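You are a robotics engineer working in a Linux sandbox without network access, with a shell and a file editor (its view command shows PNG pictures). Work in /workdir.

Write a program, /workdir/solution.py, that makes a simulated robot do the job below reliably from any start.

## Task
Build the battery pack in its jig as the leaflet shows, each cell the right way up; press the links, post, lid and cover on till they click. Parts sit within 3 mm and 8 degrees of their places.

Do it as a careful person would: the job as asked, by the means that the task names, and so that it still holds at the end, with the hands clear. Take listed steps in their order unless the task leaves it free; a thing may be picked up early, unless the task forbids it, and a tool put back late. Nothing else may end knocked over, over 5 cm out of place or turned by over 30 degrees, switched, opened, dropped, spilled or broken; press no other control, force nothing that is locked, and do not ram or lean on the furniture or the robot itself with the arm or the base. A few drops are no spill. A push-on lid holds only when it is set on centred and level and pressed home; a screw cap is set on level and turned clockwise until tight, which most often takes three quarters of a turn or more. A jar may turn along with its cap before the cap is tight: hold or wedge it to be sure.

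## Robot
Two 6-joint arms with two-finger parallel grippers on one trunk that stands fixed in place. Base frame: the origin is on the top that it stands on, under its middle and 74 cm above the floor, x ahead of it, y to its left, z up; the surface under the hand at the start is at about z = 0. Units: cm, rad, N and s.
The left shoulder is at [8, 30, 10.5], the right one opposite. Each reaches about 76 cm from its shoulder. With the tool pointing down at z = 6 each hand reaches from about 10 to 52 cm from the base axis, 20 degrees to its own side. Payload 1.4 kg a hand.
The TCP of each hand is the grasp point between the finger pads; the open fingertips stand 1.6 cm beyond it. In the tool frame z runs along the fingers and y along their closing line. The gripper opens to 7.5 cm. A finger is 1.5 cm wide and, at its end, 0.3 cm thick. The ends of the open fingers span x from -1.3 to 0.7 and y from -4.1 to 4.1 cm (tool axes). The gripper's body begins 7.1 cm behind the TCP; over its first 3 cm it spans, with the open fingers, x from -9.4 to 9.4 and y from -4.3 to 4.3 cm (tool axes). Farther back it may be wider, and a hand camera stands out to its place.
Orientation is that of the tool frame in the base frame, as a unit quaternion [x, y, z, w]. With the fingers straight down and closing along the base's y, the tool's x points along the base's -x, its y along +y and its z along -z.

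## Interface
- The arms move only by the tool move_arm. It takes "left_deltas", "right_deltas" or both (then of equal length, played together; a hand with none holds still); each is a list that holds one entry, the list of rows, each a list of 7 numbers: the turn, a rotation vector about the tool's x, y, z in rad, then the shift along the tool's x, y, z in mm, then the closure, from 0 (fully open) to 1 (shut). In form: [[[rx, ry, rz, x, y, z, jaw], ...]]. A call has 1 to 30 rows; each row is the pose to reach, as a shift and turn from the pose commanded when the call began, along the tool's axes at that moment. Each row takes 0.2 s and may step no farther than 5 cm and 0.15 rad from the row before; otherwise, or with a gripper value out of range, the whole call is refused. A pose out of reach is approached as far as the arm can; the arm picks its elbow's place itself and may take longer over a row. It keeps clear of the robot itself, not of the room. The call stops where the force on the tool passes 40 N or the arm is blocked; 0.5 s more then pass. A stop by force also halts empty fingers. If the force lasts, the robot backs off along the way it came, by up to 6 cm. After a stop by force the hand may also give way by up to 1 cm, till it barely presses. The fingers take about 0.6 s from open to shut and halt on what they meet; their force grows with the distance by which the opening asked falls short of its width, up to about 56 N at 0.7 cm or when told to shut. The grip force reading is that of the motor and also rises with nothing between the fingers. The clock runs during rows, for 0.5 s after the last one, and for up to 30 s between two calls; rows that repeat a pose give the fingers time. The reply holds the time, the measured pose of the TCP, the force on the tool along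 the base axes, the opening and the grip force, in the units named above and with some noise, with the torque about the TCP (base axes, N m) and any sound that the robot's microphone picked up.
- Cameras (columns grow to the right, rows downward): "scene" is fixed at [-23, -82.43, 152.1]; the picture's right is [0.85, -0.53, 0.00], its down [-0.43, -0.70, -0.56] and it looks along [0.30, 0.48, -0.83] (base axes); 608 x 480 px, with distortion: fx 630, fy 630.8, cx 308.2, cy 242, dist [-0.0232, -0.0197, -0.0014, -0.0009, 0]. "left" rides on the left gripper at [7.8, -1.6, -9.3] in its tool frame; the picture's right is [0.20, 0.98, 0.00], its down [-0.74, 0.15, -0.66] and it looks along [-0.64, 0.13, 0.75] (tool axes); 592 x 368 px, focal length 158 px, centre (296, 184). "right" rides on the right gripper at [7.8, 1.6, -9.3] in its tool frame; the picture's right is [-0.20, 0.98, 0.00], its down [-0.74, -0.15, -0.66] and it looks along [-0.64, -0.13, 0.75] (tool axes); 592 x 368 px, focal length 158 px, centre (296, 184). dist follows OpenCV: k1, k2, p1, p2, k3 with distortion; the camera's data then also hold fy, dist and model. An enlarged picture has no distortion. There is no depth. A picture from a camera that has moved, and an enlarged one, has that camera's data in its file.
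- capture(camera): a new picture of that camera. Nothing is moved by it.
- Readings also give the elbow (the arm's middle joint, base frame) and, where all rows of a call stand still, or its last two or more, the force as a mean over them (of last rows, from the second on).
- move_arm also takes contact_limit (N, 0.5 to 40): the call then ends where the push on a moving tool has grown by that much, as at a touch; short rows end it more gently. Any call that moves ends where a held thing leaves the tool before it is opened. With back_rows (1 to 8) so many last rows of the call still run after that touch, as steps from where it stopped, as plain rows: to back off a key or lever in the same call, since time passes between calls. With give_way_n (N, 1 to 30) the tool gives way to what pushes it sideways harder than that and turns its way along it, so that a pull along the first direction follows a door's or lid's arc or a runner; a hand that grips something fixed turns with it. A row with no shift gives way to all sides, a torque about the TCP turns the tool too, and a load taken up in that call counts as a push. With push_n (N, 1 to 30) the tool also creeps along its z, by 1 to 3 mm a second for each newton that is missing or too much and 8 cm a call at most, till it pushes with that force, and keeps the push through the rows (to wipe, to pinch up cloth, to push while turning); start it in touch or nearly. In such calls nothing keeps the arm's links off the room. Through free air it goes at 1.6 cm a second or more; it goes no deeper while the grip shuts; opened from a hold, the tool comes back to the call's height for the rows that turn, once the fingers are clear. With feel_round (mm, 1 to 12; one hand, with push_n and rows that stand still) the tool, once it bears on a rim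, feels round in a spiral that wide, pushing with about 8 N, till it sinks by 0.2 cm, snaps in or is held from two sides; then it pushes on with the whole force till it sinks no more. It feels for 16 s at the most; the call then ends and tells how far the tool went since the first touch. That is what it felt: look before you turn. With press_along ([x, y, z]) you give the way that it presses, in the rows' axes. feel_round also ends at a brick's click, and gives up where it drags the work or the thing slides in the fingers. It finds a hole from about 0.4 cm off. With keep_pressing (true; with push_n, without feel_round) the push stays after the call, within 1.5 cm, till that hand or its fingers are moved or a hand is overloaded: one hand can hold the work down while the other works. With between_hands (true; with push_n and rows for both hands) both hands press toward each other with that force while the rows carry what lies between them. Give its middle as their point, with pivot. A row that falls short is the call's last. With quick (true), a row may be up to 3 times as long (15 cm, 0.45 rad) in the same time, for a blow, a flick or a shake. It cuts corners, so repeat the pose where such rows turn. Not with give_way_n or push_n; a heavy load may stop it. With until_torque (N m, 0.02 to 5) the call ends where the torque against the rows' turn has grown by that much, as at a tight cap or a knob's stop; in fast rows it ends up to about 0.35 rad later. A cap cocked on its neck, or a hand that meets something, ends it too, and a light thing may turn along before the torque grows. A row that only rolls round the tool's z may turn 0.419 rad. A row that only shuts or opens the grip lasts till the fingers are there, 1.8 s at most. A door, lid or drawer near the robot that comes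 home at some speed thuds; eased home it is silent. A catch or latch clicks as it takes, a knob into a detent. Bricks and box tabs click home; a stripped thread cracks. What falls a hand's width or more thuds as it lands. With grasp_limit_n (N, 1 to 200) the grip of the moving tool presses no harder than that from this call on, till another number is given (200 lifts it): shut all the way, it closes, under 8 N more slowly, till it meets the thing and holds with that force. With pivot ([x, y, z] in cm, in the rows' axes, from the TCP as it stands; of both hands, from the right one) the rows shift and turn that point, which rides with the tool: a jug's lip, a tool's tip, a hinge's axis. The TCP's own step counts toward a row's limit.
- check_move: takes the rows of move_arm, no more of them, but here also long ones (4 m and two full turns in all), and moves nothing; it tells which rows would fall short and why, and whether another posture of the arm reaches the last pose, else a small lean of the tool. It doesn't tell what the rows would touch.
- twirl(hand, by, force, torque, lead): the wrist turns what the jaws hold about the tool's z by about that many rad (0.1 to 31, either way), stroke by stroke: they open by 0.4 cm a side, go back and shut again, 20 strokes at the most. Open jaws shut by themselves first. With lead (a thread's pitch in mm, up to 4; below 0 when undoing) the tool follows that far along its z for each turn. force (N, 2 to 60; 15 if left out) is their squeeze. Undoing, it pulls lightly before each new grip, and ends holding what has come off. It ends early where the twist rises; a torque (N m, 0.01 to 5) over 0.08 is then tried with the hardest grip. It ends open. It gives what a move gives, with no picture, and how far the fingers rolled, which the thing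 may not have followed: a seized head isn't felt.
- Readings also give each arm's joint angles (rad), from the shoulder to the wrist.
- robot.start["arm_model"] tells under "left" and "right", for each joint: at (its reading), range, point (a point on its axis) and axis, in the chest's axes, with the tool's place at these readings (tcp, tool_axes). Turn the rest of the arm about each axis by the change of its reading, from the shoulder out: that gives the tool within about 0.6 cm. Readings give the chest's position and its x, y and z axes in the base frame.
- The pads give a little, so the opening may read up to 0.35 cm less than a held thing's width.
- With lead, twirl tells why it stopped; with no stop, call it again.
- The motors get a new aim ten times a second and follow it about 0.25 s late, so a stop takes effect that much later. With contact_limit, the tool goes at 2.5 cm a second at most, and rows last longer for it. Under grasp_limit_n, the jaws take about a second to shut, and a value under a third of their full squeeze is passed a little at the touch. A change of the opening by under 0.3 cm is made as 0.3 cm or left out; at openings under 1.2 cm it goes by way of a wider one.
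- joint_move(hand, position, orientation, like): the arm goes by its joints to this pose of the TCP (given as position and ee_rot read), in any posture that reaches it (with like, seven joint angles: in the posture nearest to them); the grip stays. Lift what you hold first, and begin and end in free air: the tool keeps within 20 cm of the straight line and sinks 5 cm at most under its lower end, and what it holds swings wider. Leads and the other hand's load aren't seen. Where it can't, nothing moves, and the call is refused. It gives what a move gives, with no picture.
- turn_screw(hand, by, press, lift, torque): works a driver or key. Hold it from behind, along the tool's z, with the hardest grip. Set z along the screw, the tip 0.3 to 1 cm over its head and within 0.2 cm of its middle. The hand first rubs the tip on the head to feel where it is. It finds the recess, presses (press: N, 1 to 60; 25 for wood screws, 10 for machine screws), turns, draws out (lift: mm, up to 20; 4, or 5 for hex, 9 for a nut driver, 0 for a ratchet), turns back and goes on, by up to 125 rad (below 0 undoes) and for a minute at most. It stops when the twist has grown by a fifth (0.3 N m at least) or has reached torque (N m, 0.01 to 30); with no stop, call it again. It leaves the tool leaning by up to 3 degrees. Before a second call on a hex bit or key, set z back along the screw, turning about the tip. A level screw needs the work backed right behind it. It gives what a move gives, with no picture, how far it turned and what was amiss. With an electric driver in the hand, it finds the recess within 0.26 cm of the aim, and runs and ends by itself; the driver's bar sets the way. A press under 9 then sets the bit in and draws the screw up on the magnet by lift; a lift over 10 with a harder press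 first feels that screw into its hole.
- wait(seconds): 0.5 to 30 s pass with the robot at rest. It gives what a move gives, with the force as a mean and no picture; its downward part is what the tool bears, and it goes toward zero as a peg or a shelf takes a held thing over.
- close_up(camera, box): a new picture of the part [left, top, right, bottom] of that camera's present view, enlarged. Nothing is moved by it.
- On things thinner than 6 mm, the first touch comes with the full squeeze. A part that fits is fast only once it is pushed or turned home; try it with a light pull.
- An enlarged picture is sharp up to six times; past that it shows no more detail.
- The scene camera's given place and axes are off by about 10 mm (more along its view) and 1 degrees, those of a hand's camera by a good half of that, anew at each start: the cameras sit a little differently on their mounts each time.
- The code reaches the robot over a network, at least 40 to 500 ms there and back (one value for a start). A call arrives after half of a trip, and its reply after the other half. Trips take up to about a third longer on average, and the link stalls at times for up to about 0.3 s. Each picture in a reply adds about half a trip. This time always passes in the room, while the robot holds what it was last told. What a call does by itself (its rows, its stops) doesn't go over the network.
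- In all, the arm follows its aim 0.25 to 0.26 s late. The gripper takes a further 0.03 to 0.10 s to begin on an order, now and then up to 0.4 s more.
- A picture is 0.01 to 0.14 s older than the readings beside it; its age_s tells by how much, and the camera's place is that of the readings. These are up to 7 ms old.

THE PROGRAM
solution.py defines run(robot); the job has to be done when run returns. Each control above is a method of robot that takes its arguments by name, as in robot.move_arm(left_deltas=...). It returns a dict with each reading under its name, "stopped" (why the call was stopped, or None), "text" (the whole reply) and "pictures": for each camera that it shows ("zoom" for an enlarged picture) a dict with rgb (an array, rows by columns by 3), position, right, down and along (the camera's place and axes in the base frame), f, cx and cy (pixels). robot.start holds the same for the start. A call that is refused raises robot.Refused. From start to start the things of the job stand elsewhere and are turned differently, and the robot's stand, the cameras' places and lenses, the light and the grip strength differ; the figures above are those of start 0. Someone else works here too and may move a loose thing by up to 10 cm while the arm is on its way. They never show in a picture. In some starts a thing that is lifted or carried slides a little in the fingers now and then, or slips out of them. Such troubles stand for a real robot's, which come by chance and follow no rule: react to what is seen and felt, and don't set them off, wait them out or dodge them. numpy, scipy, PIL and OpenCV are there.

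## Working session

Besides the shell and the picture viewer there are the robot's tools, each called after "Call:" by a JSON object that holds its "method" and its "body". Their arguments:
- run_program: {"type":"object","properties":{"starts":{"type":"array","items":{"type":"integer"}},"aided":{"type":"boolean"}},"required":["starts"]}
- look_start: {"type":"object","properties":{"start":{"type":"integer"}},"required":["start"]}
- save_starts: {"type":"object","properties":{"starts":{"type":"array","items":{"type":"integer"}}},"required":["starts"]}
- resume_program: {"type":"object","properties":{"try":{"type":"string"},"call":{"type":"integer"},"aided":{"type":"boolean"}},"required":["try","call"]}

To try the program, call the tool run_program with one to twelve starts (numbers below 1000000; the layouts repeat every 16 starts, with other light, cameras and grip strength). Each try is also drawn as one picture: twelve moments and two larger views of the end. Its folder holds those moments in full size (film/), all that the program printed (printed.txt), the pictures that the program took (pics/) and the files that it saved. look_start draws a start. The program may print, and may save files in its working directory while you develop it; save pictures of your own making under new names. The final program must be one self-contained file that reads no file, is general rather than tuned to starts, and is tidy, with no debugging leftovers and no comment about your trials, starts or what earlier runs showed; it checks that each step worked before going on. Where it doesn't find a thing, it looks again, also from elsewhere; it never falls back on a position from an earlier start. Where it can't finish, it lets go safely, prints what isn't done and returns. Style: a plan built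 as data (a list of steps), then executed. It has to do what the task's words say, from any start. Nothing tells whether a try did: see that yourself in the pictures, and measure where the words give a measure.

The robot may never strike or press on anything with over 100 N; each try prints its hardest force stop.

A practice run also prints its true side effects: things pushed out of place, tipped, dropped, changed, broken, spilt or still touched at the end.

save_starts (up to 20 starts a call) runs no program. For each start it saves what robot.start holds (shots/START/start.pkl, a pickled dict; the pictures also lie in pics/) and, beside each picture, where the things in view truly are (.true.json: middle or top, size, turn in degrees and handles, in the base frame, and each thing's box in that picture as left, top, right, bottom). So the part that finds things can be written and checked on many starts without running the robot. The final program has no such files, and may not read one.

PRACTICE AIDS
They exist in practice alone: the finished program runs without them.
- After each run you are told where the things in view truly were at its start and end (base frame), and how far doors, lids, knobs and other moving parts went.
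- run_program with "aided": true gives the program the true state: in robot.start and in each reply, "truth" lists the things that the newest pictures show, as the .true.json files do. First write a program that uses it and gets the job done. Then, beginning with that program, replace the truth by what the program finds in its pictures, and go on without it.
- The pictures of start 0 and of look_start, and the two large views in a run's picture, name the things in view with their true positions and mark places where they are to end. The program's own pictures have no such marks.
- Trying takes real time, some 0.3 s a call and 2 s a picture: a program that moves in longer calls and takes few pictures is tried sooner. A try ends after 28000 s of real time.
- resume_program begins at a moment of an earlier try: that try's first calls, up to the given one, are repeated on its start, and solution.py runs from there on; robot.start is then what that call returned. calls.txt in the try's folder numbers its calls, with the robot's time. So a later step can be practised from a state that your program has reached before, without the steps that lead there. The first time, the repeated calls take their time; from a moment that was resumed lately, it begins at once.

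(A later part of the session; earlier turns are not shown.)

```bash
cd /workdir && cat src/a_geometry.py src/b_shapes.py src/c_parts.py
```

```text
"""Builds the battery pack in its jig.

The hand cameras find the parts by colour and measure them by fitting edge
models. One Kalman filter holds the poses of the parts together with the errors
of both arms. A planner picks arm and grasp for each step of PLAN, with a stop on
the table where a part has to be turned or handed on. Units: cm, rad, N.
"""
import contextlib
import itertools
import math
from dataclasses import dataclass

import cv2
import numpy as np
from scipy.spatial.transform import Rotation

cv2.setNumThreads(1)
PI = math.pi
X, Y, Z = range(3)
EYE = np.eye(4)


class Trouble(Exception):
    """A move did not go as it should."""


class Hopeless(Exception):
    """The job cannot be finished."""


# ---------------------------------------------------------------- geometry

def spin(axis, angle):
    """Turns about X, Y or Z as 4x4 poses, for one angle or an array of them."""
    angle = np.asarray(angle, float)
    pose = np.tile(EYE, angle.shape + (1, 1))
    i, j = (axis + 1) % 3, (axis + 2) % 3
    pose[..., i, i] = pose[..., j, j] = np.cos(angle)
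    pose[..., j, i] = np.sin(angle)
    pose[..., i, j] = -pose[..., j, i]
    return pose


def shift(x=0.0, y=0.0, z=0.0):
    offset = np.stack(np.broadcast_arrays(x, y, z), -1)
    pose = np.tile(EYE, offset.shape[:-1] + (1, 1))
    pose[..., :3, 3] = offset
    return pose


def inverse(pose):
    return np.linalg.inv(pose)


def nudge(step):
    """The pose for a rotation vector and a shift, given as six numbers."""
    step = np.array(step, float)
    pose = shift(*np.moveaxis(step[..., 3:], -1, 0))
    turns = Rotation.from_rotvec(step[..., :3].reshape(-1, 3)).as_matrix()
    pose[..., :3, :3] = turns.reshape(pose[..., :3, :3].shape)
    return pose


def offset(first, second):
    """The six numbers that nudge one pose into another, in the axes of the first."""
    step = inverse(first) @ second
    turns = Rotation.from_matrix(step[..., :3, :3].reshape(-1, 3, 3)).as_rotvec()
    return np.concatenate([turns.reshape(step[..., :3, 3].shape), step[..., :3, 3]], -1)


def carry(pose, points):
    return points @ np.swapaxes(pose[..., :3, :3], -1, -2) + pose[..., None, :3, 3]


def length(vectors):
    return np.linalg.norm(vectors, axis=-1)


def unit(vectors):
    return vectors / np.maximum(length(vectors), 1e-12)[..., None]


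def squared(pose):
    """The same pose with exactly orthogonal axes."""
    return nudge(offset(EYE, pose))


def grid(*axes):
    return np.stack(np.meshgrid(*axes, indexing="ij"), -1).reshape(-1, len(axes))


# ---------------------------------------------------------------- kinematics

SIDES = {"left": 1, "right": -1}
DOWN = spin(Y, PI)
UPPER_ARM, FOREARM, WRIST, CRANK = 26.4, 25.22, 7.4, 0.2402
TCP = shift(4.4, 0, 16.63)
LOWEST = np.array([-1.75, -1.2, 0.45, -1.536, -1.536, -2.059])
HIGHEST = np.array([1.75, 2.0, 2.9, 1.536, 1.536, 2.059])
FULL_GAP = 7.5


def shoulder(side):
    return shift(6, 30 * SIDES[side], 10.5)


def camera_mount(side):
    sign = SIDES[side]
    return shift(7.78, -1.61 * sign, -9.28) @ spin(Z, PI / 2 - 0.2043 * sign) @ spin(X, -0.7163)


def links(side, joints):
    """Poses of the elbow, the wrist's two joints and the tool."""
    q = np.moveaxis(joints, -1, 0)
    elbow = shoulder(side) @ spin(Z, q[0]) @ shift(2) @ spin(Y, q[1] - PI / 2) @ shift(UPPER_ARM)
    pitch = elbow @ spin(Y, q[2] - CRANK) @ shift(FOREARM)
    wrist = pitch @ spin(Y, q[3] + CRANK) @ shift(WRIST)
    tool = wrist @ spin(Y, -PI / 2) @ spin(X, q[4]) @ spin(Z, q[5]) @ DOWN @ TCP
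    return elbow, pitch, wrist, tool


def forward(side, joints):
    return links(side, joints)[-1]


def backward(side, tool):
    """Joint angles for tool poses; out of reach, the elbow comes out below its range."""
    wrist = inverse(shoulder(side)) @ tool @ inverse(TCP)
    heading = np.arctan2(wrist[..., 1, 3], wrist[..., 0, 3])
    wrist = spin(Z, -heading) @ wrist
    along = wrist[..., :3, 2]
    slope = np.arctan2(along[..., 0], -along[..., 2]) - PI / 2
    out = wrist[..., 0, 3] - 2 - WRIST * np.cos(slope)
    up = wrist[..., 2, 3] - WRIST * np.sin(slope)
    span = np.clip(np.hypot(out, up), 3, UPPER_ARM + FOREARM - 1e-6)
    aim = np.arctan2(up, out)
    upper = aim + np.arccos((span ** 2 + UPPER_ARM ** 2 - FOREARM ** 2) / (2 * span * UPPER_ARM))
    lower = aim - np.arccos((span ** 2 + FOREARM ** 2 - UPPER_ARM ** 2) / (2 * span * FOREARM))
    swing = np.arcsin(np.clip(along[..., 1], -1, 1))
    rest = spin(X, -swing) @ spin(Y, slope + PI / 2) @ wrist @ DOWN
    roll = np.arctan2(rest[..., 1, 0], rest[..., 0, 0])
    return np.stack([heading, PI / 2 - upper, CRANK + upper - lower, lower - slope - CRANK, swing, roll], -1)


def joint_room(joints):
    """How far the nearest joint is from the end of its range."""
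    return np.minimum(joints - LOWEST, HIGHEST - joints).min(-1)


def over_table(side, heading, radius, height, roll=0.0, tilt=0.0):
    """A tool pose given round the arm's own axis; headings count toward the robot's middle."""
    foot = shift(*shoulder(side)[:2, 3]) @ spin(Z, -SIDES[side] * heading)
    return foot @ shift(radius, 0, height) @ spin(Y, -tilt) @ spin(Z, -SIDES[side] * roll) @ DOWN


# ---------------------------------------------------------------- shapes

def slab(size_x, size_y, radius, levels, x=0.0, y=0.0):
    """Outlines of a rounded box, one for each level (height, inset)."""
    arc = (np.arange(4)[:, None] + np.linspace(0, 1, 5)).ravel() * PI / 2
    corners = np.repeat([[1, 1], [-1, 1], [-1, -1], [1, -1]], 5, 0) * [size_x / 2 - radius, size_y / 2 - radius]
    return np.array([np.c_[corners + [x, y] + (radius - inset) * np.c_[np.cos(arc), np.sin(arc)], np.full(20, z)]
                     for z, inset in levels])


def rod(radius, levels, x=0.0, y=0.0, sides=32):
    arc = (np.arange(sides) + 0.5) * 2 * PI / sides
    ring = np.c_[np.cos(arc), np.sin(arc)] * 1.003
    return np.array([np.c_[[x, y] + (radius - inset) * ring, np.full(sides, z)] for z, inset in levels])


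def block(*levels):
    """Rectangular outlines, one for each level (x0, x1, y0, y1, height)."""
    return np.array([[[x1, y1, z], [x0, y1, z], [x0, y0, z], [x1, y0, z]] for x0, x1, y0, y1, z in levels], float)


def box(x0, x1, y0, y1, *heights):
    return block(*[(x0, x1, y0, y1, z) for z in heights])


def plain(*heights):
    return [(z, 0.0) for z in heights]


def facing(outline):
    centred = outline - outline.mean(0)
    return unit(np.cross(centred, np.roll(centred, -1, 0)).sum(0))


@dataclass
class Solid:
    """A convex body through a stack of outlines; without foot or top, that outline draws no edge."""
    paint: str
    outlines: np.ndarray
    creases: bool = False
    foot: bool = True
    top: bool = True

    def __post_init__(self):
        here, ahead = self.outlines, np.roll(self.outlines, -1, 1)
        self.walls = unit(np.cross(ahead[:-1] - here[:-1] + ahead[1:] - here[1:], here[1:] - here[:-1]))
        self.up = facing(here[0])
        self.normals = np.r_[self.walls.reshape(-1, 3), [-self.up, self.up]]
        self.depths = (self.normals * np.r_[here[:-1].reshape(-1, 3), here[[0, -1], 0]]).sum(1)
        self.corners = here.reshape(-1, 3)

    def edges(self):
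        """Rows of start, end, the normals on both sides, and whether it shows as a crease."""
        here, ahead = self.outlines, np.roll(self.outlines, -1, 1)
        cap = np.tile(self.up, (1, here.shape[1], 1))
        faces = np.concatenate([-cap, self.walls, cap])
        level = np.dstack([here, ahead, faces[:-1], faces[1:]])[1 - self.foot:len(here) - 1 + self.top]
        rising = np.dstack([here[:-1], here[1:], np.roll(self.walls, 1, 1), self.walls])
        rows = np.concatenate([level, rising]).reshape(-1, 12)
        return np.c_[rows, ((rows[:, 6:9] * rows[:, 9:]).sum(1) < 0.87) & self.creases]

    def triangles(self):
        here, ahead = self.outlines, np.roll(self.outlines, -1, 1)
        hubs = np.broadcast_to(here.mean(1, keepdims=True), here.shape)
        sets = [(here[:-1], ahead[:-1], ahead[1:]), (here[:-1], ahead[1:], here[1:]),
                (hubs[0], ahead[0], here[0]), (hubs[-1], here[-1], ahead[-1])]
        return np.concatenate([np.stack(corners, -2).reshape(-1, 3, 3) for corners in sets])

    def contains(self, points, margin=0.0):
        return (points @ self.normals.T < self.depths + margin).all(-1)

    def hides(self, points, eye, margin):
        room = self.depths + margin - points @ self.normals.T
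        rate = (eye - points) @ self.normals.T
        with np.errstate(all="ignore"):
            reach = room / rate
        enter, leave = np.where(rate < 0, reach, -1).max(1), np.where(rate > 0, reach, 1).min(1)
        return (enter < leave) & (leave * length(eye - points) > 0.03)


@dataclass
class Mark:
    """A flat convex patch: a label, or the mouth of a hole."""
    paint: str
    outline: np.ndarray

    def __post_init__(self):
        self.outline = self.outline.reshape(-1, 3)
        self.up = facing(self.outline)

    def edges(self):
        ups = np.tile(self.up, (len(self.outline), 2))
        return np.c_[self.outline, np.roll(self.outline, -1, 0), ups, np.ones(len(ups))]

    def covers(self, points):
        inward = np.cross(self.up, np.roll(self.outline, -1, 0) - self.outline)
        inside = (points @ inward.T > (inward * self.outline).sum(1)).all(1)
        return inside & (np.abs((points - self.outline[0]) @ self.up) < 0.1)


def scatter(triangles, count):
    """Evenly spread points on triangles, with their normals, triangle numbers and area each."""
    across = np.cross(triangles[:, 1] - triangles[:, 0], triangles[:, 2] - triangles[:, 0])
    total = np.cumsum(length(across) / 2)
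    index = np.searchsorted(total, (np.arange(count) + 0.5) / count * total[-1])
    u, v = np.sqrt(np.arange(count) * 0.7548777 % 1), np.arange(count) * 0.5698403 % 1
    points = np.einsum("kn,nkj->nj", [1 - u, u * (1 - v), u * v], triangles[index])
    return points, unit(across)[index], index, total[-1] / count


class Shape:
    """What a thing looks like: its edges, and spots of paint all over its surface."""

    def __init__(self, *pieces):
        self.solids = [piece for piece in pieces if isinstance(piece, Solid)]
        self.edges = np.concatenate([piece.edges() for piece in pieces])
        self.corners = np.concatenate([solid.corners for solid in self.solids])
        self.middle = (self.corners.min(0) + self.corners.max(0)) / 2
        self.radius = length(self.corners - self.middle).max()
        triangles = [solid.triangles() for solid in self.solids]
        spots, normals, index, self.spot_area = scatter(np.concatenate(triangles), int(300 + 130 * self.radius))
        paints = np.repeat([solid.paint for solid in self.solids], [len(t) for t in triangles]).astype(object)[index]
        for piece in pieces:
            if isinstance(piece, Mark):
                paints[piece.covers(spots)] = piece.paint
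        shown = ~np.any([solid.contains(spots + 0.02 * normals) for solid in self.solids], 0) & (paints != "any")
        self.spots, self.normals, self.paints = spots[shown], normals[shown], paints[shown]

    def hides(self, points, eye, margin=-0.015):
        """Which points this shape hides from the eye, all in its own axes."""
        near = length(np.cross(unit(points - eye), self.middle - eye)) < self.radius + 1
        hidden = np.zeros(len(points), bool)
        if near.any():
            hidden[near] = np.any([solid.hides(points[near], eye, margin) for solid in self.solids], 0)
        return hidden


# ---------------------------------------------------------------- the parts

HOLES = [((column - 2) * 2.7, row * 1.3) for column in range(5) for row in (1, -1)]
LINK_FINS = [(-1.35, 1.3), (-1.35, -1.3), (4.05, 1.3), (4.05, -1.3)]
POST_FIN, SENSOR_HOLE = (-5.4, 0.0), (1.35, 0.0)
POCKETS = [(4.2 * column, y) for column in range(-2, 3) for y in (-2.7, 2.7)]


def base_shape():
    fin = block((-0.125, 0.125, -0.5, 0.5, 3.0), (-0.125, 0.125, -0.5, 0.5, 5.2), (-0.075, 0.075, -0.45, 0.45, 5.4))
    fins = [shift(*at) for at in LINK_FINS] + [shift(*POST_FIN) @ spin(Z, PI / 2)]
    labels = [spin(Z, turn) @ shift(2.484 * k, -2.8) @ spin(X, PI / 2) for k in range(-2, 3) for turn in (0, PI)]
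    return Shape(Solid("teal", slab(13.9, 5.6, 0.92, plain(0.16, 2.47)), creases=True),
                 Solid("teal", slab(13.5, 5.2, 0.7, plain(2.47, 3.0)), creases=True, foot=False),
                 Solid("yellow", box(-7.7, -6.85, -0.7, 0.7, 0.2, 2.0), creases=True),
                 *[Solid("teal", carry(pose, fin), foot=False) for pose in fins],
                 *[Mark("teal", rod(1.162, plain(2.96), *at)) for at in HOLES],
                 Mark("teal", rod(0.442, plain(2.96), *SENSOR_HOLE)),
                 *[Mark("any", carry(pose, box(-1, 1, 1.28, 2.07, 0))) for pose in labels])


def jig_shape():
    def rail(paint, turn, start, end, inner):
        levels = [(start, end, inner + cut, inner + 0.81, z) for cut, z in ((0, 0.2), (0, 1.0), (0.2, 1.2))]
        return Solid(paint, carry(spin(Z, turn), block(*levels)), creases=True)
    return Shape(Solid("steel", slab(19.55, 8.77, 0.48, plain(0.03, 0.16))),
                 rail("steel", 0, -6, 6, 2.855), rail("steel", PI, -6, 6, 2.855), rail("steel", -PI / 2, -2.8, 2.8, 7),
                 rail("yellow", PI / 2, 0.8, 2.8, 7), rail("yellow", PI / 2, -2.8, -0.8, 7),
                 *[Solid("any", rod(0.48, plain(0.3, 0.6), x, y, sides=6)) for x in (-8.9, 8.9) for y in (-3.41, 3.41)])


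def rack_shape():
    return Shape(Solid("wood", slab(20.8, 9.2, 0.42, plain(0, 1.25)), creases=True),
                 *[Solid("any", box(x - 0.8, x + 0.8, -0.88, 0.88, 0, 0.15)) for x in (-11.2, 11.2)],
                 *[Mark("any", rod(1.195, plain(1.25), *at)) for at in POCKETS])


def stand_shape():
    return Shape(Solid("wood", slab(3.22, 3.22, 0.42, plain(0, 1.45)), creases=True),
                 Solid("metal", box(-3.2, 3.2, -0.88, 0.88, 0, 0.12)), Mark("any", rod(0.477, plain(1.45))),
                 *[Solid("any", rod(0.47, plain(0.22, 0.55), x, sides=6)) for x in (-2.5, 2.5)])


def sensor_shape():
    return Shape(Solid("metal", rod(0.4, [(0, 0.08), (0.08, 0), (2.9, 0)]), creases=True),
                 Solid("white", rod(0.4, [(2.9, 0), (4.12, 0), (4.2, 0.08)]), foot=False))


def cell_shape():
    return Shape(Solid("green", rod(1.1, [(0, 0.05), (0.05, 0), (3.38, 0)]), top=False),
                 Solid("red", rod(1.102, plain(3.38, 4.1)), creases=True),
                 Solid("green", rod(1.1, [(4.1, 0), (4.25, 0), (4.3, 0.05)]), foot=False),
                 Mark("red", rod(0.96, plain(4.3))), Mark("metal", rod(0.455, plain(4.33))),
                 Mark("metal", rod(0.9, plain(0))[:, ::-1]))


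def link_shape():
    return Shape(Solid("orange", slab(4.4, 1.6, 0.5, [(0, 0), (0.9, 0), (0.94, 0.04)])),
                 Mark("any", box(-0.156, 0.156, -0.537, 0.537, 0.94)),
                 *[Mark("metal", box(x - 0.796, x + 0.796, -0.398, 0.398, 0.98)) for x in (-1.2, 1.2)])


def post_shape():
    return Shape(Solid("black", slab(2.0, 2.6, 0.35, [(0.95, 0), (4.44, 0), (4.6, 0.16)]), foot=False),
                 Solid("black", box(-1, 1, -1.3, 1.3, 0, 0.95)),
                 Solid("black", slab(1.6, 0.95, 0.15, plain(0, 0.95), y=1.725)),
                 Solid("red", slab(1.6, 0.95, 0.15, plain(0, 0.95), y=-1.725)))


def lid_shape():
    return Shape(Solid("teal", slab(14.1, 5.75, 0.93, [(0, 0), (3.45, 0), (3.6, 0.15)])),
                 Mark("hole", box(-6.46, -4.38, -1.32, 1.32, 3.6)))


def cover_shape():
    return Shape(Solid("yellow", slab(2.53, 3.13, 0.53, [(0, 0), (2.08, 0), (2.2, 0.12)])))


def finger_solids(gap, root=-4.0):
    """Both fingers at this opening, in the tool's axes, from the tips back to the given z."""
    tip, waist = np.array([-0.58, 0.65, 0, 0.285, 1.6]), np.array([-2.85, 0.7, 0.06, 0.73, -1.14])
    back = waist + np.array([0.9, -0.035, -0.067, -0.38, 1]) * (root - waist[4])
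    solids = []
    for outlines, top in ((block(back, waist), False), (block(waist, tip), True)):
        outlines = outlines + [0, gap / 2, 0]
        solids += [Solid("black", side, foot=False, top=top) for side in (outlines, outlines[:, ::-1] * [1, -1, 1])]
    return solids


GRIPPER_BODY = Solid("black", box(-9.4, 0.9, -4.3, 4.3, -12.0, -6.9))


@dataclass
class Grasp:
    """Where the tool stands in a part's own axes, how wide the part is there, and how poor a hold it is."""
    pose: np.ndarray
    width: float
    cost: float


def grasps(width, turns, pads, leans, upside_down=False):
    """Grasps across the part's y, turned about its z, with the pads at (x, z, cost), leaning by some degrees."""
    flip = spin(Y, PI) if upside_down else EYE
    return [Grasp(spin(Z, turn) @ shift(x, 0, z) @ flip @ spin(Y, math.radians(lean)) @ DOWN @ shift(z=-1.0), width, cost)
            for turn in turns for x, z, cost in pads for lean in leans]


def fan(degrees, step):
    return np.arange(-degrees, degrees + 1, step)


@dataclass(eq=False)
class Kind:
    """A sort of thing: the paints that give it away, the ways it rests on a table, the turns about its z that
    leave it the same, and the grasps that hold it. The first few rests (parks) will do for setting it down."""
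    name: str
    shape: Shape
    clues: tuple = ()
    count: int = 1
    rests: tuple = (EYE,)
    twins: int = 1
    grasps: tuple = ()
    parks: int = 1

    def __post_init__(self):
        self.paint = self.shape.solids[0].paint
        self.twins = spin(Z, np.arange(self.twins) * 2 * PI / self.twins)
        rests = np.array(self.rests)
        corners = carry(rests, self.shape.corners)
        middles = carry(rests, self.shape.middle[None])[:, 0]
        self.rests = shift(-middles[:, X], -middles[:, Y], -corners[..., Z].min(1)) @ rests
        self.lies = np.concatenate([self.turned(rest) for rest in self.rests])
        fingers = {width: Shape(*finger_solids(width + 0.4)).spots for width in {grasp.width for grasp in self.grasps}}
        self.grasps = [grasp for grasp in self.grasps if not any(
            solid.contains(carry(grasp.pose, fingers[grasp.width]), 0.15).any() for solid in self.shape.solids)]

    def turned(self, rest):
        """A rest at each heading that looks different, in steps of 30 degrees."""
        count = 12 // len(self.twins) if abs(rest[Z, Z]) > 0.5 else 12
        return spin(Z, np.arange(count) * PI / 6) @ rest


BOTH, ACROSS = (0, PI), (PI / 2, -PI / 2)
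FLIPPED, ON_SIDES = spin(Y, PI), (spin(Y, PI / 2), spin(Y, -PI / 2))
JIG = Kind("jig", jig_shape(), ("steel",))
RACK = Kind("rack", rack_shape(), ("wood",), twins=2)
STAND = Kind("sensor stand", stand_shape(), ("wood",), twins=2)
BASE = Kind("base", base_shape(), ("teal",), grasps=grasps(
    5.6, BOTH, [(x, z, abs(x) / 4 + z - 2) for x in fan(4, 2) for z in (2.0, 2.3)], fan(30, 10)))
LID = Kind("lid", lid_shape(), ("teal",), grasps=grasps(
    5.75, BOTH, [(x, 2.2, abs(x) / 3) for x in fan(4, 2)], fan(30, 10)))
COVER = Kind("cover", cover_shape(), ("yellow",), twins=2, grasps=(
    grasps(3.13, [0], [(0, 1.3, 0)], fan(40, 10)) + grasps(2.53, [PI / 2], [(0, 1.3, 0)], fan(40, 10))))
LINK = Kind("link", link_shape(), ("orange", "wood"), count=4, twins=2, grasps=(
    grasps(1.6, [0], [(0, 1.0, 0), (0, 1.12, 0.8)], fan(40, 5))
    + grasps(4.4, [PI / 2], [(0, 1.0, 1.0), (0, 1.12, 1.8)], fan(40, 10))))
STEEP = np.array([40, 45, 50, 55, 60, 70, 80, 90, 100, 110, 120, 130])
POST = Kind("post", post_shape(), ("black",), rests=(EYE, *ON_SIDES), parks=3, grasps=(
    grasps(2.6, BOTH, [(0, 3.3, 0)], fan(30, 10)) + grasps(2.0, ACROSS, [(0, 3.3, 0)], fan(30, 10))
    + [grasp for side in (1, -1) for grasp in grasps(2.6, BOTH, [(0.25 * side, 3.4, 0.2)], side * STEEP)
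       + grasps(4.4, BOTH, [(0.25 * side, 0.5, 1.0)], side * STEEP[4:])]))
CELL = Kind("cell", cell_shape(), ("green", "red"), count=10, rests=(EYE, FLIPPED, ON_SIDES[0]), twins=12, parks=2, grasps=(
    grasps(2.2, [0], [(0, 3.7, 0)], fan(60, 6)) + grasps(2.2, [0], [(0, 0.6, 0)], fan(60, 6), upside_down=True)))
SENSOR = Kind("sensor", sensor_shape(), ("white",), rests=(EYE, ON_SIDES[0]), twins=12, grasps=(
    grasps(0.8, [0], [(0, 3.5, 0)], fan(30, 6))))
KINDS = (JIG, RACK, BASE, LID, STAND, COVER, LINK, POST, CELL, SENSOR)
```

```bash
cd /workdir && cat src/d_vision.py src/f_sight.py
```

```text
# ---------------------------------------------------------------- vision

# For each paint: its palest and deepest tint (log of red and of blue over green), the
# scatter of the tint, and the range of its log brightness against the table's.
PAINTS = {
    "teal": ((-0.55, -0.07), (-1.5, -0.12), 0.07, (-2.2, 0.5)),
    "green": ((-0.45, -0.55), (-0.85, -0.8), 0.1, (-1.8, 0.5)),
    "wood": ((0.2, -0.33), (0.36, -0.7), 0.04, (-1.0, 0.7)),
    "yellow": ((0.18, -0.7), (0.27, -2.1), 0.045, (-1.3, 0.7)),
    "orange": ((0.4, -0.55), (0.68, -1.5), 0.06, (-1.2, 0.6)),
    "red": ((0.6, -0.08), (1.6, -0.25), 0.1, (-1.6, 0.4)),
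    "steel": ((0.0, 0.02), (-0.04, 0.14), 0.04, (-0.9, 0.5)),
    "metal": ((0.0, 0.0), (-0.03, 0.1), 0.05, (-1.0, 1.2)),
    "white": ((0.0, 0.0), (0.05, -0.08), 0.04, (0.1, 1.2)),
    "black": ((0.0, 0.02), (-0.06, -0.03), 0.06, (-3.0, -0.2)),
    "hole": ((0.0, 0.0), (-0.6, -0.1), 0.15, (-4.0, -1.4)),
}
RANDOM = np.random.default_rng(0)


def disc(radius):
    return cv2.getStructuringElement(cv2.MORPH_ELLIPSE, (2 * int(radius) + 1,) * 2)


def tints(rgb):
    logs = np.log(cv2.GaussianBlur(rgb.astype(np.float32), (0, 0), 0.7) + 6)
    return np.dstack([logs[..., 0] - logs[..., 1], logs[..., 2] - logs[..., 1], logs.mean(2)])


def paint_distance(tint, pale, deep, spread, brightness):
    along = np.float32(deep) - np.float32(pale)
    away = tint[..., :2] - np.float32(pale)
    away -= np.clip(away @ along / (along @ along + 1e-9), 0, 1)[..., None] * along
    outside = tint[..., 2] - np.clip(tint[..., 2], *brightness)
    return np.sqrt((away[..., 0] ** 2 + away[..., 1] ** 2) / spread ** 2 + (outside / 0.12) ** 2)


class Picture:
    """One picture of a hand camera; all poses given to it are in the camera's axes."""

    def __init__(self, data, balance, table):
        self.rgb, self.focal = data["rgb"], data["f"]
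        self.centre = np.array([data["cx"], data["cy"]]) - 0.5
        self.size = np.array(self.rgb.shape[1::-1])
        self.smooth = cv2.GaussianBlur(self.rgb.astype(np.float32), (0, 0), 0.7)
        self.tint = tints(self.rgb) - np.float32(balance)
        self.off_table = paint_distance(self.tint, table * 0.85, table * 1.3, 0.04, (-1.4, 0.6))
        self.covered = np.zeros(self.rgb.shape[:2], bool)
        self.scores = {}

    def project(self, points):
        return self.focal * points[..., :2] / np.maximum(points[..., 2:], 0.5) + self.centre

    def rays(self, pixels):
        return np.c_[(pixels - self.centre) / self.focal, np.ones(len(pixels))]

    def inside(self, pixels, border=0):
        return ((pixels >= border) & (pixels <= self.size - 1 - border)).all(-1)

    def index(self, pixels):
        pixels = np.clip(np.rint(pixels), 0, self.size - 1).astype(int)
        return pixels[..., 1], pixels[..., 0]

    def mask(self, placed, grow=0):
        """The pixels that groups of solids at their poses take up."""
        mask = np.zeros(self.rgb.shape[:2], np.uint8)
        for solids, pose in placed:
            for solid in solids:
                corners = carry(pose, solid.corners)
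                if (corners[:, 2] > 1).any():
                    hull = cv2.convexHull(np.rint(self.project(corners)).astype(np.int32))
                    cv2.fillConvexPoly(mask, hull, 1)
                    cv2.polylines(mask, [hull], True, 1, 1 + 2 * int(grow))
        return mask > 0

    def score(self, paint):
        """From 1 where a pixel shows this paint to -1 where it does not."""
        if paint not in self.scores:
            distance = paint_distance(self.tint, *PAINTS[paint])
            self.scores[paint] = np.clip(np.minimum(3, self.off_table) - distance, -1, 1) * ~self.covered
        return self.scores[paint]

    def paint_match(self, shape, poses, chosen=slice(None)):
        """For each pose, the area in pixels that shows the right paint less the area that does not,
        and the whole area in view. A shape's rarer paints count more."""
        spots, paints = carry(poses, shape.spots[chosen]), shape.paints[chosen]
        normals = shape.normals[chosen] @ np.swapaxes(poses[..., :3, :3], -1, -2)
        pixels = self.project(spots)
        rows, columns = self.index(pixels)
        area = np.maximum(-(spots * normals).sum(-1), 0) / np.maximum(spots[..., 2], 2) ** 3
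        area *= shape.spot_area * self.focal ** 2 * (self.inside(pixels) & ~self.covered[rows, columns])
        match = whole = np.zeros(poses.shape[:-2])
        for paint in set(paints):
            some = paints == paint
            weight = area[..., some] * (1 if paint == shape.solids[0].paint else 2)
            match = match + (weight * self.score(paint)[rows[..., some], columns[..., some]]).sum(-1)
            whole = whole + weight.sum(-1)
        return match, whole

    def climb(self, shape, poses, steps, chosen=slice(None), tries=48, rounds=9):
        """Random search from each pose for the best match of paint; steps holds, for each, a matrix
        that turns unit noise into a likely nudge."""
        count = np.arange(len(poses))
        noise = np.zeros((len(poses), 6))
        scale = 30 / max(self.paint_match(shape, poses, chosen)[1].max(), 30)
        for size in np.geomspace(1.3, 0.06, rounds):
            trial = noise[:, None] + size * RANDOM.normal(size=(len(poses), tries, 6)) * (np.arange(tries) > 0)[:, None]
            moved = poses[:, None] @ nudge(trial @ np.swapaxes(steps, 1, 2))
            match = self.paint_match(shape, moved, chosen)[0]
            best = (match * scale - 0.25 * (trial ** 2).sum(-1)).argmax(1)
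            noise = trial[count, best]
        return moved[count, best], match[count, best]

    def blur(self, shape, pose, spread):
        """By how many pixels the shape's corners may be off, for this spread of its pose."""
        corners = shape.corners[::7]
        moved = self.project(carry(pose @ nudge(0.1 * np.linalg.cholesky(spread).T), corners))
        return 10 * np.sqrt((length(moved - self.project(carry(pose, corners))) ** 2).sum(0).mean())

    @staticmethod
    def unhidden(shape, pose, points, others, itself=True):
        seen = ~shape.hides(points, inverse(pose)[:3, 3]) if itself else np.ones(len(points), bool)
        for other, other_pose in others:
            back = inverse(other_pose)
            seen[seen] = ~other.hides(carry(back @ pose, points[seen]), back[:3, 3], 0.01)
        return seen

    def outline(self, shape, pose, others, spacing=4.0):
        """Points along the shape's visible edges, with the edges' directions."""
        edges = shape.edges
        toward = inverse(pose)[:3, 3] - edges[:, :3]
        one, other = (toward * edges[:, 6:9]).sum(1) > 0, (toward * edges[:, 9:12]).sum(1) > 0
        edges = edges[(one != other) | (one & (edges[:, 12] > 0))]
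        spans = length(self.project(carry(pose, edges[:, 3:6])) - self.project(carry(pose, edges[:, :3])))
        ends = np.r_[0, np.cumsum(np.minimum(spans, 1500))]
        marks = np.arange(spacing / 2, ends[-1], spacing)
        index = np.searchsorted(ends, marks) - 1
        along = edges[index, 3:6] - edges[index, :3]
        points = edges[index, :3] + ((marks - ends[index]) / np.diff(ends)[index])[:, None] * along
        pixels = self.project(carry(pose, points))
        keep = self.inside(pixels, 4) & ~self.covered[self.index(pixels)]
        keep[keep] = self.unhidden(shape, pose, points[keep], others)
        return points[keep], unit(along[keep])

    def nearest_edges(self, pixels, across, reach):
        """How far across each pixel the likeliest edge lies, and how clear it is (0 to 1)."""
        steps = np.arange(-reach - 1, reach + 1.01, 0.5)
        lines = pixels[:, None] + steps[:, None] * across[:, None]
        along = across[:, None, ::-1] * [-1, 1]
        profile = sum(cv2.remap(self.smooth, np.float32(lines + k * along), None, cv2.INTER_LINEAR,
                                borderMode=cv2.BORDER_REPLICATE) for k in (-1.5, 0, 1.5)) / 3
        change = profile[:, 2:] - profile[:, :-2]
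        grey = change.mean(2, keepdims=True)
        slope = np.sqrt(grey[..., 0] ** 2 + 2 * ((change - grey) ** 2).sum(2))
        before, here, after, steps = slope[:, :-2], slope[:, 1:-1], slope[:, 2:], steps[2:-2]
        merit = ((here >= before) & (here > after)) * np.minimum(here, 25) * np.exp(-(steps / reach) ** 2)
        best = np.arange(len(pixels)), merit.argmax(1)
        bend = np.minimum(before[best] - 2 * here[best] + after[best], -1e-6)
        clarity = np.clip((here[best] - 3) / 7, 0, 1) * (merit[best] > 0)
        return steps[best[1]] + np.clip(0.25 * (before[best] - after[best]) / bend, -0.5, 0.5), clarity

    def fit(self, shape, pose, expected, spread, others=()):
        """Draws the shape's edges onto the picture's, from a pose near by. Gives the pose, what the
        picture tells about it (an information matrix) and the share of the edges that were met."""
        prior = np.linalg.inv(spread)
        for turn, reach in enumerate((9, 7, 5, 4, 3, 2.5, 2, 2)):
            if turn % 3 == 0:
                points, along = self.outline(shape, pose, others)
            if len(points) < 12:
                return pose, np.zeros((6, 6)), 0.0
            pixels = self.project(carry(pose, points))
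            across = unit(self.project(carry(pose, points + 0.01 * along)) - pixels)[:, ::-1] * [1, -1]
            distance, clarity = self.nearest_edges(pixels, across, reach)
            targets, scale = pixels + across * distance[:, None], max(0.9, reach / 2.5)
            for _ in range(3):
                seen = carry(pose, points)
                miss = ((self.project(seen) - targets) * across).sum(1)
                pull = np.c_[across, -(across * seen[:, :2]).sum(1) / seen[:, 2]] * self.focal / seen[:, 2:]
                pull = pull @ pose[:3, :3]
                slopes = np.c_[np.cross(points, pull), pull]
                weights = 0.3 * clarity / (scale * (1 + (miss / scale) ** 2)) ** 2
                information = slopes.T @ (slopes * weights[:, None])
                push = slopes.T @ (weights * miss) + prior @ offset(expected, pose)
                pose = pose @ nudge(-np.linalg.solve(information + prior, push))
        return pose, information, float((clarity * (np.abs(miss) < 1.1)).mean())


# ---------------------------------------------------------------- finding and measuring

VIEW = np.array([592, 368])
POCKET_FLOOR = 0.3


@dataclass
class Sighting:
    """One fit of a thing to a picture, and what the filter needs to learn from it."""
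    pose: np.ndarray
    edges: float
    paint: float
    evidence: tuple

    @property
    def merit(self):
        return self.edges + 0.5 * self.paint

    @property
    def good(self):
        return self.edges > 0.62 and self.paint > -0.1 and self.merit > 0.85


def alike(kind, first, second, turn=0.3, way=0.8):
    steps = offset(first @ kind.twins, second)
    return bool(((length(steps[:, :3]) < turn) & (length(steps[:, 3:]) < way)).any())


class Sight:
    """What is known about the bench, and the ways of looking that keep it up to date."""

    def __init__(self, robot):
        self.robot = robot
        self.arms = [Arm(robot, side) for side in SIDES]
        self.things = [Thing(kind) for kind in KINDS for _ in range(kind.count)]
        self.belief = Belief(self.arms, self.things)

    def all(self, kind):
        return [thing for thing in self.things if thing.kind is kind]

    def one(self, kind):
        return self.all(kind)[0]

    def known(self):
        return [thing for thing in self.things if thing.pose is not None]

    def missing(self, kind):
        return [thing for thing in self.all(kind) if thing.pose is None]

    def placed(self, arm, things):
        back = inverse(arm.eye())
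        return [(thing.shape, back @ thing.place()) for thing in things]

    def others(self, arm, thing):
        return self.placed(arm, [other for other in self.known() if other is not thing])

    def picture(self, arm, around=None, bare=False):
        """A picture of the arm's camera, enlarged around some points of the table if they are given."""
        self.belief.forget_play(arm)
        if around is None:
            data = self.robot.capture(camera=arm.side)["pictures"][arm.side]
        else:
            points = carry(inverse(arm.eye()), around)
            pixels = np.clip(158.1 * points[:, :2] / np.maximum(points[:, 2:], 2) + VIEW / 2, 0, VIEW)
            half = VIEW / 2 * np.clip(((np.ptp(pixels, axis=0) + 12) / VIEW).max() * 1.1, 1 / 6, 1)
            middle = np.clip((pixels.min(0) + pixels.max(0)) / 2, half, VIEW - half)
            frame = [int(round(edge)) for edge in (*(middle - half), *(middle + half))]
            data = self.robot.close_up(camera=arm.side, box=frame)["pictures"]["zoom"]
        picture = Picture(data, arm.balance, arm.table)
        if not bare:
            solids = finger_solids(arm.gap, -6.9) + [GRIPPER_BODY]
            picture.covered = picture.mask([(solids, inverse(arm.mount()))], 1 + picture.focal / 200)
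        return picture

    def calibrate(self, arm):
        """Learns the camera's colours from the grey gripper and the table, and its place from the fingers."""
        arm.open_to(FULL_GAP)
        tint = tints(self.robot.capture(camera=arm.side)["pictures"][arm.side]["rgb"])
        grey, table = (np.median(part.reshape(-1, 3), 0) for part in (tint[320:360, 270:320], tint[:150]))
        arm.balance, arm.table = np.r_[grey[:2], table[2]], (table - grey)[:2]
        fingers = Thing(Kind("fingers", Shape(*finger_solids(arm.gap))))
        fingers.pose, fingers.holder = EYE, arm
        picture = self.picture(arm, carry(arm.place(), grid([0], [-6, 6], [2.5, -2])), bare=True)
        sighting = max((self.measure(arm, picture, fingers, []) for _ in range(3)), key=lambda one: one.merit)
        if sighting.edges < 0.7:
            raise Trouble(f"the {arm.side} camera does not show its fingers clearly")
        self.belief.learn(*sighting.evidence)

    def measure(self, arm, picture, thing, others=None):
        shape = thing.shape
        others = self.others(arm, thing) if others is None else others
        expected, slopes, spread = self.belief.expect(arm, thing)
        chosen = picture.unhidden(shape, expected, shape.spots, others, itself=False)
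        best = None
        for attempt in range(3):
            start = expected
            if attempt != (picture.blur(shape, expected, spread) > 3):
                start = picture.climb(shape, expected[None], np.linalg.cholesky(spread)[None], chosen)[0][0]
            pose, information, edges = picture.fit(shape, start, expected, spread, others)
            match, whole = picture.paint_match(shape, pose, picture.unhidden(shape, pose, shape.spots, others))
            step = offset(expected, pose)
            likely = step @ np.linalg.solve(spread, step) < 45
            sighting = Sighting(pose, edges * likely, match / max(whole, 1), (slopes, spread, step, information))
            best = max(best or sighting, sighting, key=lambda one: one.merit)
            if best.edges > 0.8 or (attempt and best.paint < 0):
                break
        return best

    def look(self, arm, thing, picture=None, edges=1.0):
        """Measures a thing that should be about where it is thought to be; tells whether it is.
        Of a thing that is sure to be there, that share of its edges will do, whatever its paint."""
        if picture is None:
            margin = grid([-1, 1], [-1, 1], [0]) * np.sqrt(np.trace(self.belief.expect(arm, thing)[2][3:, 3:]))
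            picture = self.picture(arm, (carry(thing.place(), thing.shape.corners)[:, None] + margin).reshape(-1, 3))
        sighting = self.measure(arm, picture, thing)
        seen = sighting.good or sighting.edges > edges
        if seen:
            self.belief.learn(*sighting.evidence)
        return seen

    def in_view(self, arm, picture, thing):
        """The share of the thing's near side that the picture can show, and how well its paint matches there."""
        shape, pose = thing.shape, inverse(arm.eye()) @ thing.place()
        spots = carry(pose, shape.spots)
        front = (spots * (shape.normals @ pose[:3, :3].T)).sum(1) < 0
        pixels = picture.project(spots)
        shown = front & picture.inside(pixels) & ~picture.covered[picture.index(pixels)] & (spots[:, 2] > 1)
        shown[shown] = picture.unhidden(shape, pose, shape.spots[shown], self.others(arm, thing), itself=False)
        match, whole = picture.paint_match(shape, pose, shown)
        return shown.sum() / front.sum(), match / max(whole, 1)

    def tied(self, arm):
        """Whether the arm knows where it stands among the things found so far."""
        return min((np.trace(self.belief.expect(arm, thing)[2][3:, 3:]) for thing in self.known()), default=0) < 0.7

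    def pockets(self, kind):
        """The floors of the pockets in which such things are laid out."""
        holder = self.one(RACK if kind is CELL else STAND)
        if kind not in (CELL, SENSOR) or holder.pose is None:
            return np.zeros((0, 3))
        return carry(holder.pose, np.array([[x, y, POCKET_FLOOR] for x, y in (POCKETS if kind is CELL else [(0, 0)])]))

    def guesses(self, arm, picture, kind, starts, slack):
        """The likeliest poses near these for a thing not yet known, going by paint alone."""
        eye, some = arm.eye(), slice(None, None, 2)
        steps = np.array([np.kron(np.eye(2), pose[:3, :3].T) * [0, 0, 0.25, slack, slack, 0] for pose in starts])
        poses, matches = picture.climb(kind.shape, inverse(eye) @ starts, steps, some, 24, 7)
        shares = matches / np.maximum(picture.paint_match(kind.shape, poses, some)[1], 1)
        found = []
        for index in np.argsort(-shares * np.abs(matches) ** 0.5):
            pose = eye @ poses[index]
            if shares[index] > 0.1 and len(found) < 3 and not any(alike(kind, pose, other) for other in found):
                found += [] if self.taken(arm, kind, pose) else [pose]
        return found

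    def taken(self, arm, kind, pose):
        """Whether a known thing could be the one that the arm sees at this pose."""
        for other in self.known():
            if other.kind is kind:
                away = carry(inverse(other.place()) @ pose, kind.shape.middle[None])[0] - kind.shape.middle
                if away @ np.linalg.solve(self.belief.expect(arm, other)[2][3:, 3:] + 0.25 * np.eye(3), away) < 10:
                    return True
        return False

    def unsure(self, thing, pose, turns, shifts):
        """Gives a thing a pose, with likely errors along its holder's axes."""
        spread = doubt(pose, turns, shifts)
        if len(thing.kind.twins) > 2:
            spread[Z] = spread[:, Z] = 0
        thing.pose = pose
        self.belief.restart(thing, spread)

    def lay(self, thing, pose):
        """Takes a thing to be loose, and about at this pose."""
        thing.holder = None
        perched = 1 + 10 * (carry(pose, thing.shape.corners)[:, Z].min() > POCKET_FLOOR + 0.3)
        self.unsure(thing, pose, (0.004 * perched, 0.004 * perched, 0.12), (0.5, 0.5, 0.03 * perched))

    def identify(self, arm, picture, thing, spot, *hunches):
        """Tries to make out a missing thing about a spot on the table; tells whether it did."""
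        kind, tried = thing.kind, []
        pockets = [pocket for pocket in self.pockets(kind) if length(pocket[:2] - spot[:2]) < 1.5]
        if pockets:
            starts, slack = shift(*pockets[0]) @ kind.rests[:-1], 0.15
        else:
            starts, slack = shift(*spot[:2]) @ kind.lies, 0.5 + 0.1 * kind.shape.radius
        guesses = self.guesses(arm, picture, kind, starts, slack)
        for pose in [*hunches, *(pose for pose in guesses if not any(alike(kind, pose, hunch) for hunch in hunches))]:
            self.lay(thing, pose)
            sighting = self.measure(arm, picture, thing)
            if sighting.good and self.in_view(arm, picture, thing)[0] > 0.45:
                tried.append((sighting, pose))
        thing.pose = None
        if tried:
            sighting, pose = max(tried, key=lambda one: one[0].merit)
            if not self.taken(arm, thing.kind, arm.eye() @ sighting.pose):
                self.lay(thing, pose)
                self.belief.learn(*sighting.evidence)
        return thing.pose is not None

    def blobs(self, arm, picture, kind, paints):
        """Points on the table for each patch of these paints that could be such a thing and that
        no known thing explains, nearest first."""
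        plain_paint = kind.paint in ("steel", "black", "metal")
        alike_things = [thing for thing in self.known() if plain_paint or set(paints) & set(thing.shape.paints)]
        grow = 1 + picture.focal / 100
        explained = picture.mask([(shape.solids, pose) for shape, pose in self.placed(arm, alike_things)], grow)
        mask = np.uint8(np.any([picture.score(paint) > 0 for paint in paints], 0) & ~explained)
        count, labels, stats, _ = cv2.connectedComponentsWithStats(cv2.morphologyEx(mask, cv2.MORPH_CLOSE, disc(1)))
        eye, found = arm.eye(), []
        for label in np.flatnonzero(stats[1:, cv2.CC_STAT_AREA] > picture.focal ** 2 / 2500) + 1:
            patch = np.uint8(labels == label)
            rays = picture.rays(np.argwhere(patch)[:, ::-1]) @ eye[:3, :3].T
            if (unit(rays)[:, Z] > -0.3).any():
                continue
            depths = (kind.shape.middle[Z] * 1.3 - eye[Z, 3]) / rays[:, Z]
            points = eye[:3, 3] + rays * depths[:, None]
            size = ((depths / picture.focal) ** 2 / length(rays)).sum() / (kind.shape.spot_area * len(kind.shape.spots))
            rim = (cv2.dilate(patch, disc(grow + 3)) > cv2.dilate(patch, disc(grow))) & ~picture.covered
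            on_table = ((picture.off_table < 3) | (picture.score("wood") > 0) | explained)[rim].sum() / max(rim.sum(), 1)
            if 0.05 < size < (2 if kind is CELL else 0.7) and on_table > 0.35 and length(points.mean(0) - eye[:3, 3]) < 56:
                found.append(points)
        return sorted(found, key=lambda points: length(points.mean(0) - eye[:3, 3]))

    def find_all(self, arm, picture, kind):
        """Makes out the missing things of a kind that a close picture shows."""
        eye = arm.eye()
        for pocket in sorted(self.pockets(kind), key=lambda point: length(point - eye[:3, 3])):
            shown = picture.inside(picture.project(carry(inverse(eye), pocket + kind.shape.corners))).all()
            if shown and self.missing(kind) and not self.taken(arm, kind, shift(*pocket)):
                self.identify(arm, picture, self.missing(kind)[0], pocket)
        for points in self.blobs(arm, picture, kind, kind.clues):
            in_rack = length(self.pockets(kind)[:, :2] - points.mean(0)[:2]).min(initial=9) < 2
            if self.missing(kind) and not in_rack:
                self.identify(arm, picture, self.missing(kind)[0], points.mean(0))

    def discover(self, arm, picture):
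        """Takes a close look at whatever in a whole picture could be a missing thing."""
        for kind in KINDS:
            spots = []
            for _ in range(6):
                blobs = self.blobs(arm, picture, kind, kind.clues) if self.missing(kind) else []
                blobs = [points for points in blobs if all(length(points.mean(0) - spot) > 2 for spot in spots)]
                if not blobs:
                    break
                spots.append(blobs[0].mean(0))
                margin = grid([-1, 1], [-1, 1], [-1, 1]) * (1.2 + 0.1 * kind.shape.radius)
                close = self.picture(arm, (blobs[0][:, None] + margin).reshape(-1, 3))
                for wanted in (kind, CELL, SENSOR)[:3 if kind in (RACK, STAND) else 1]:
                    self.find_all(arm, close, wanted)
```

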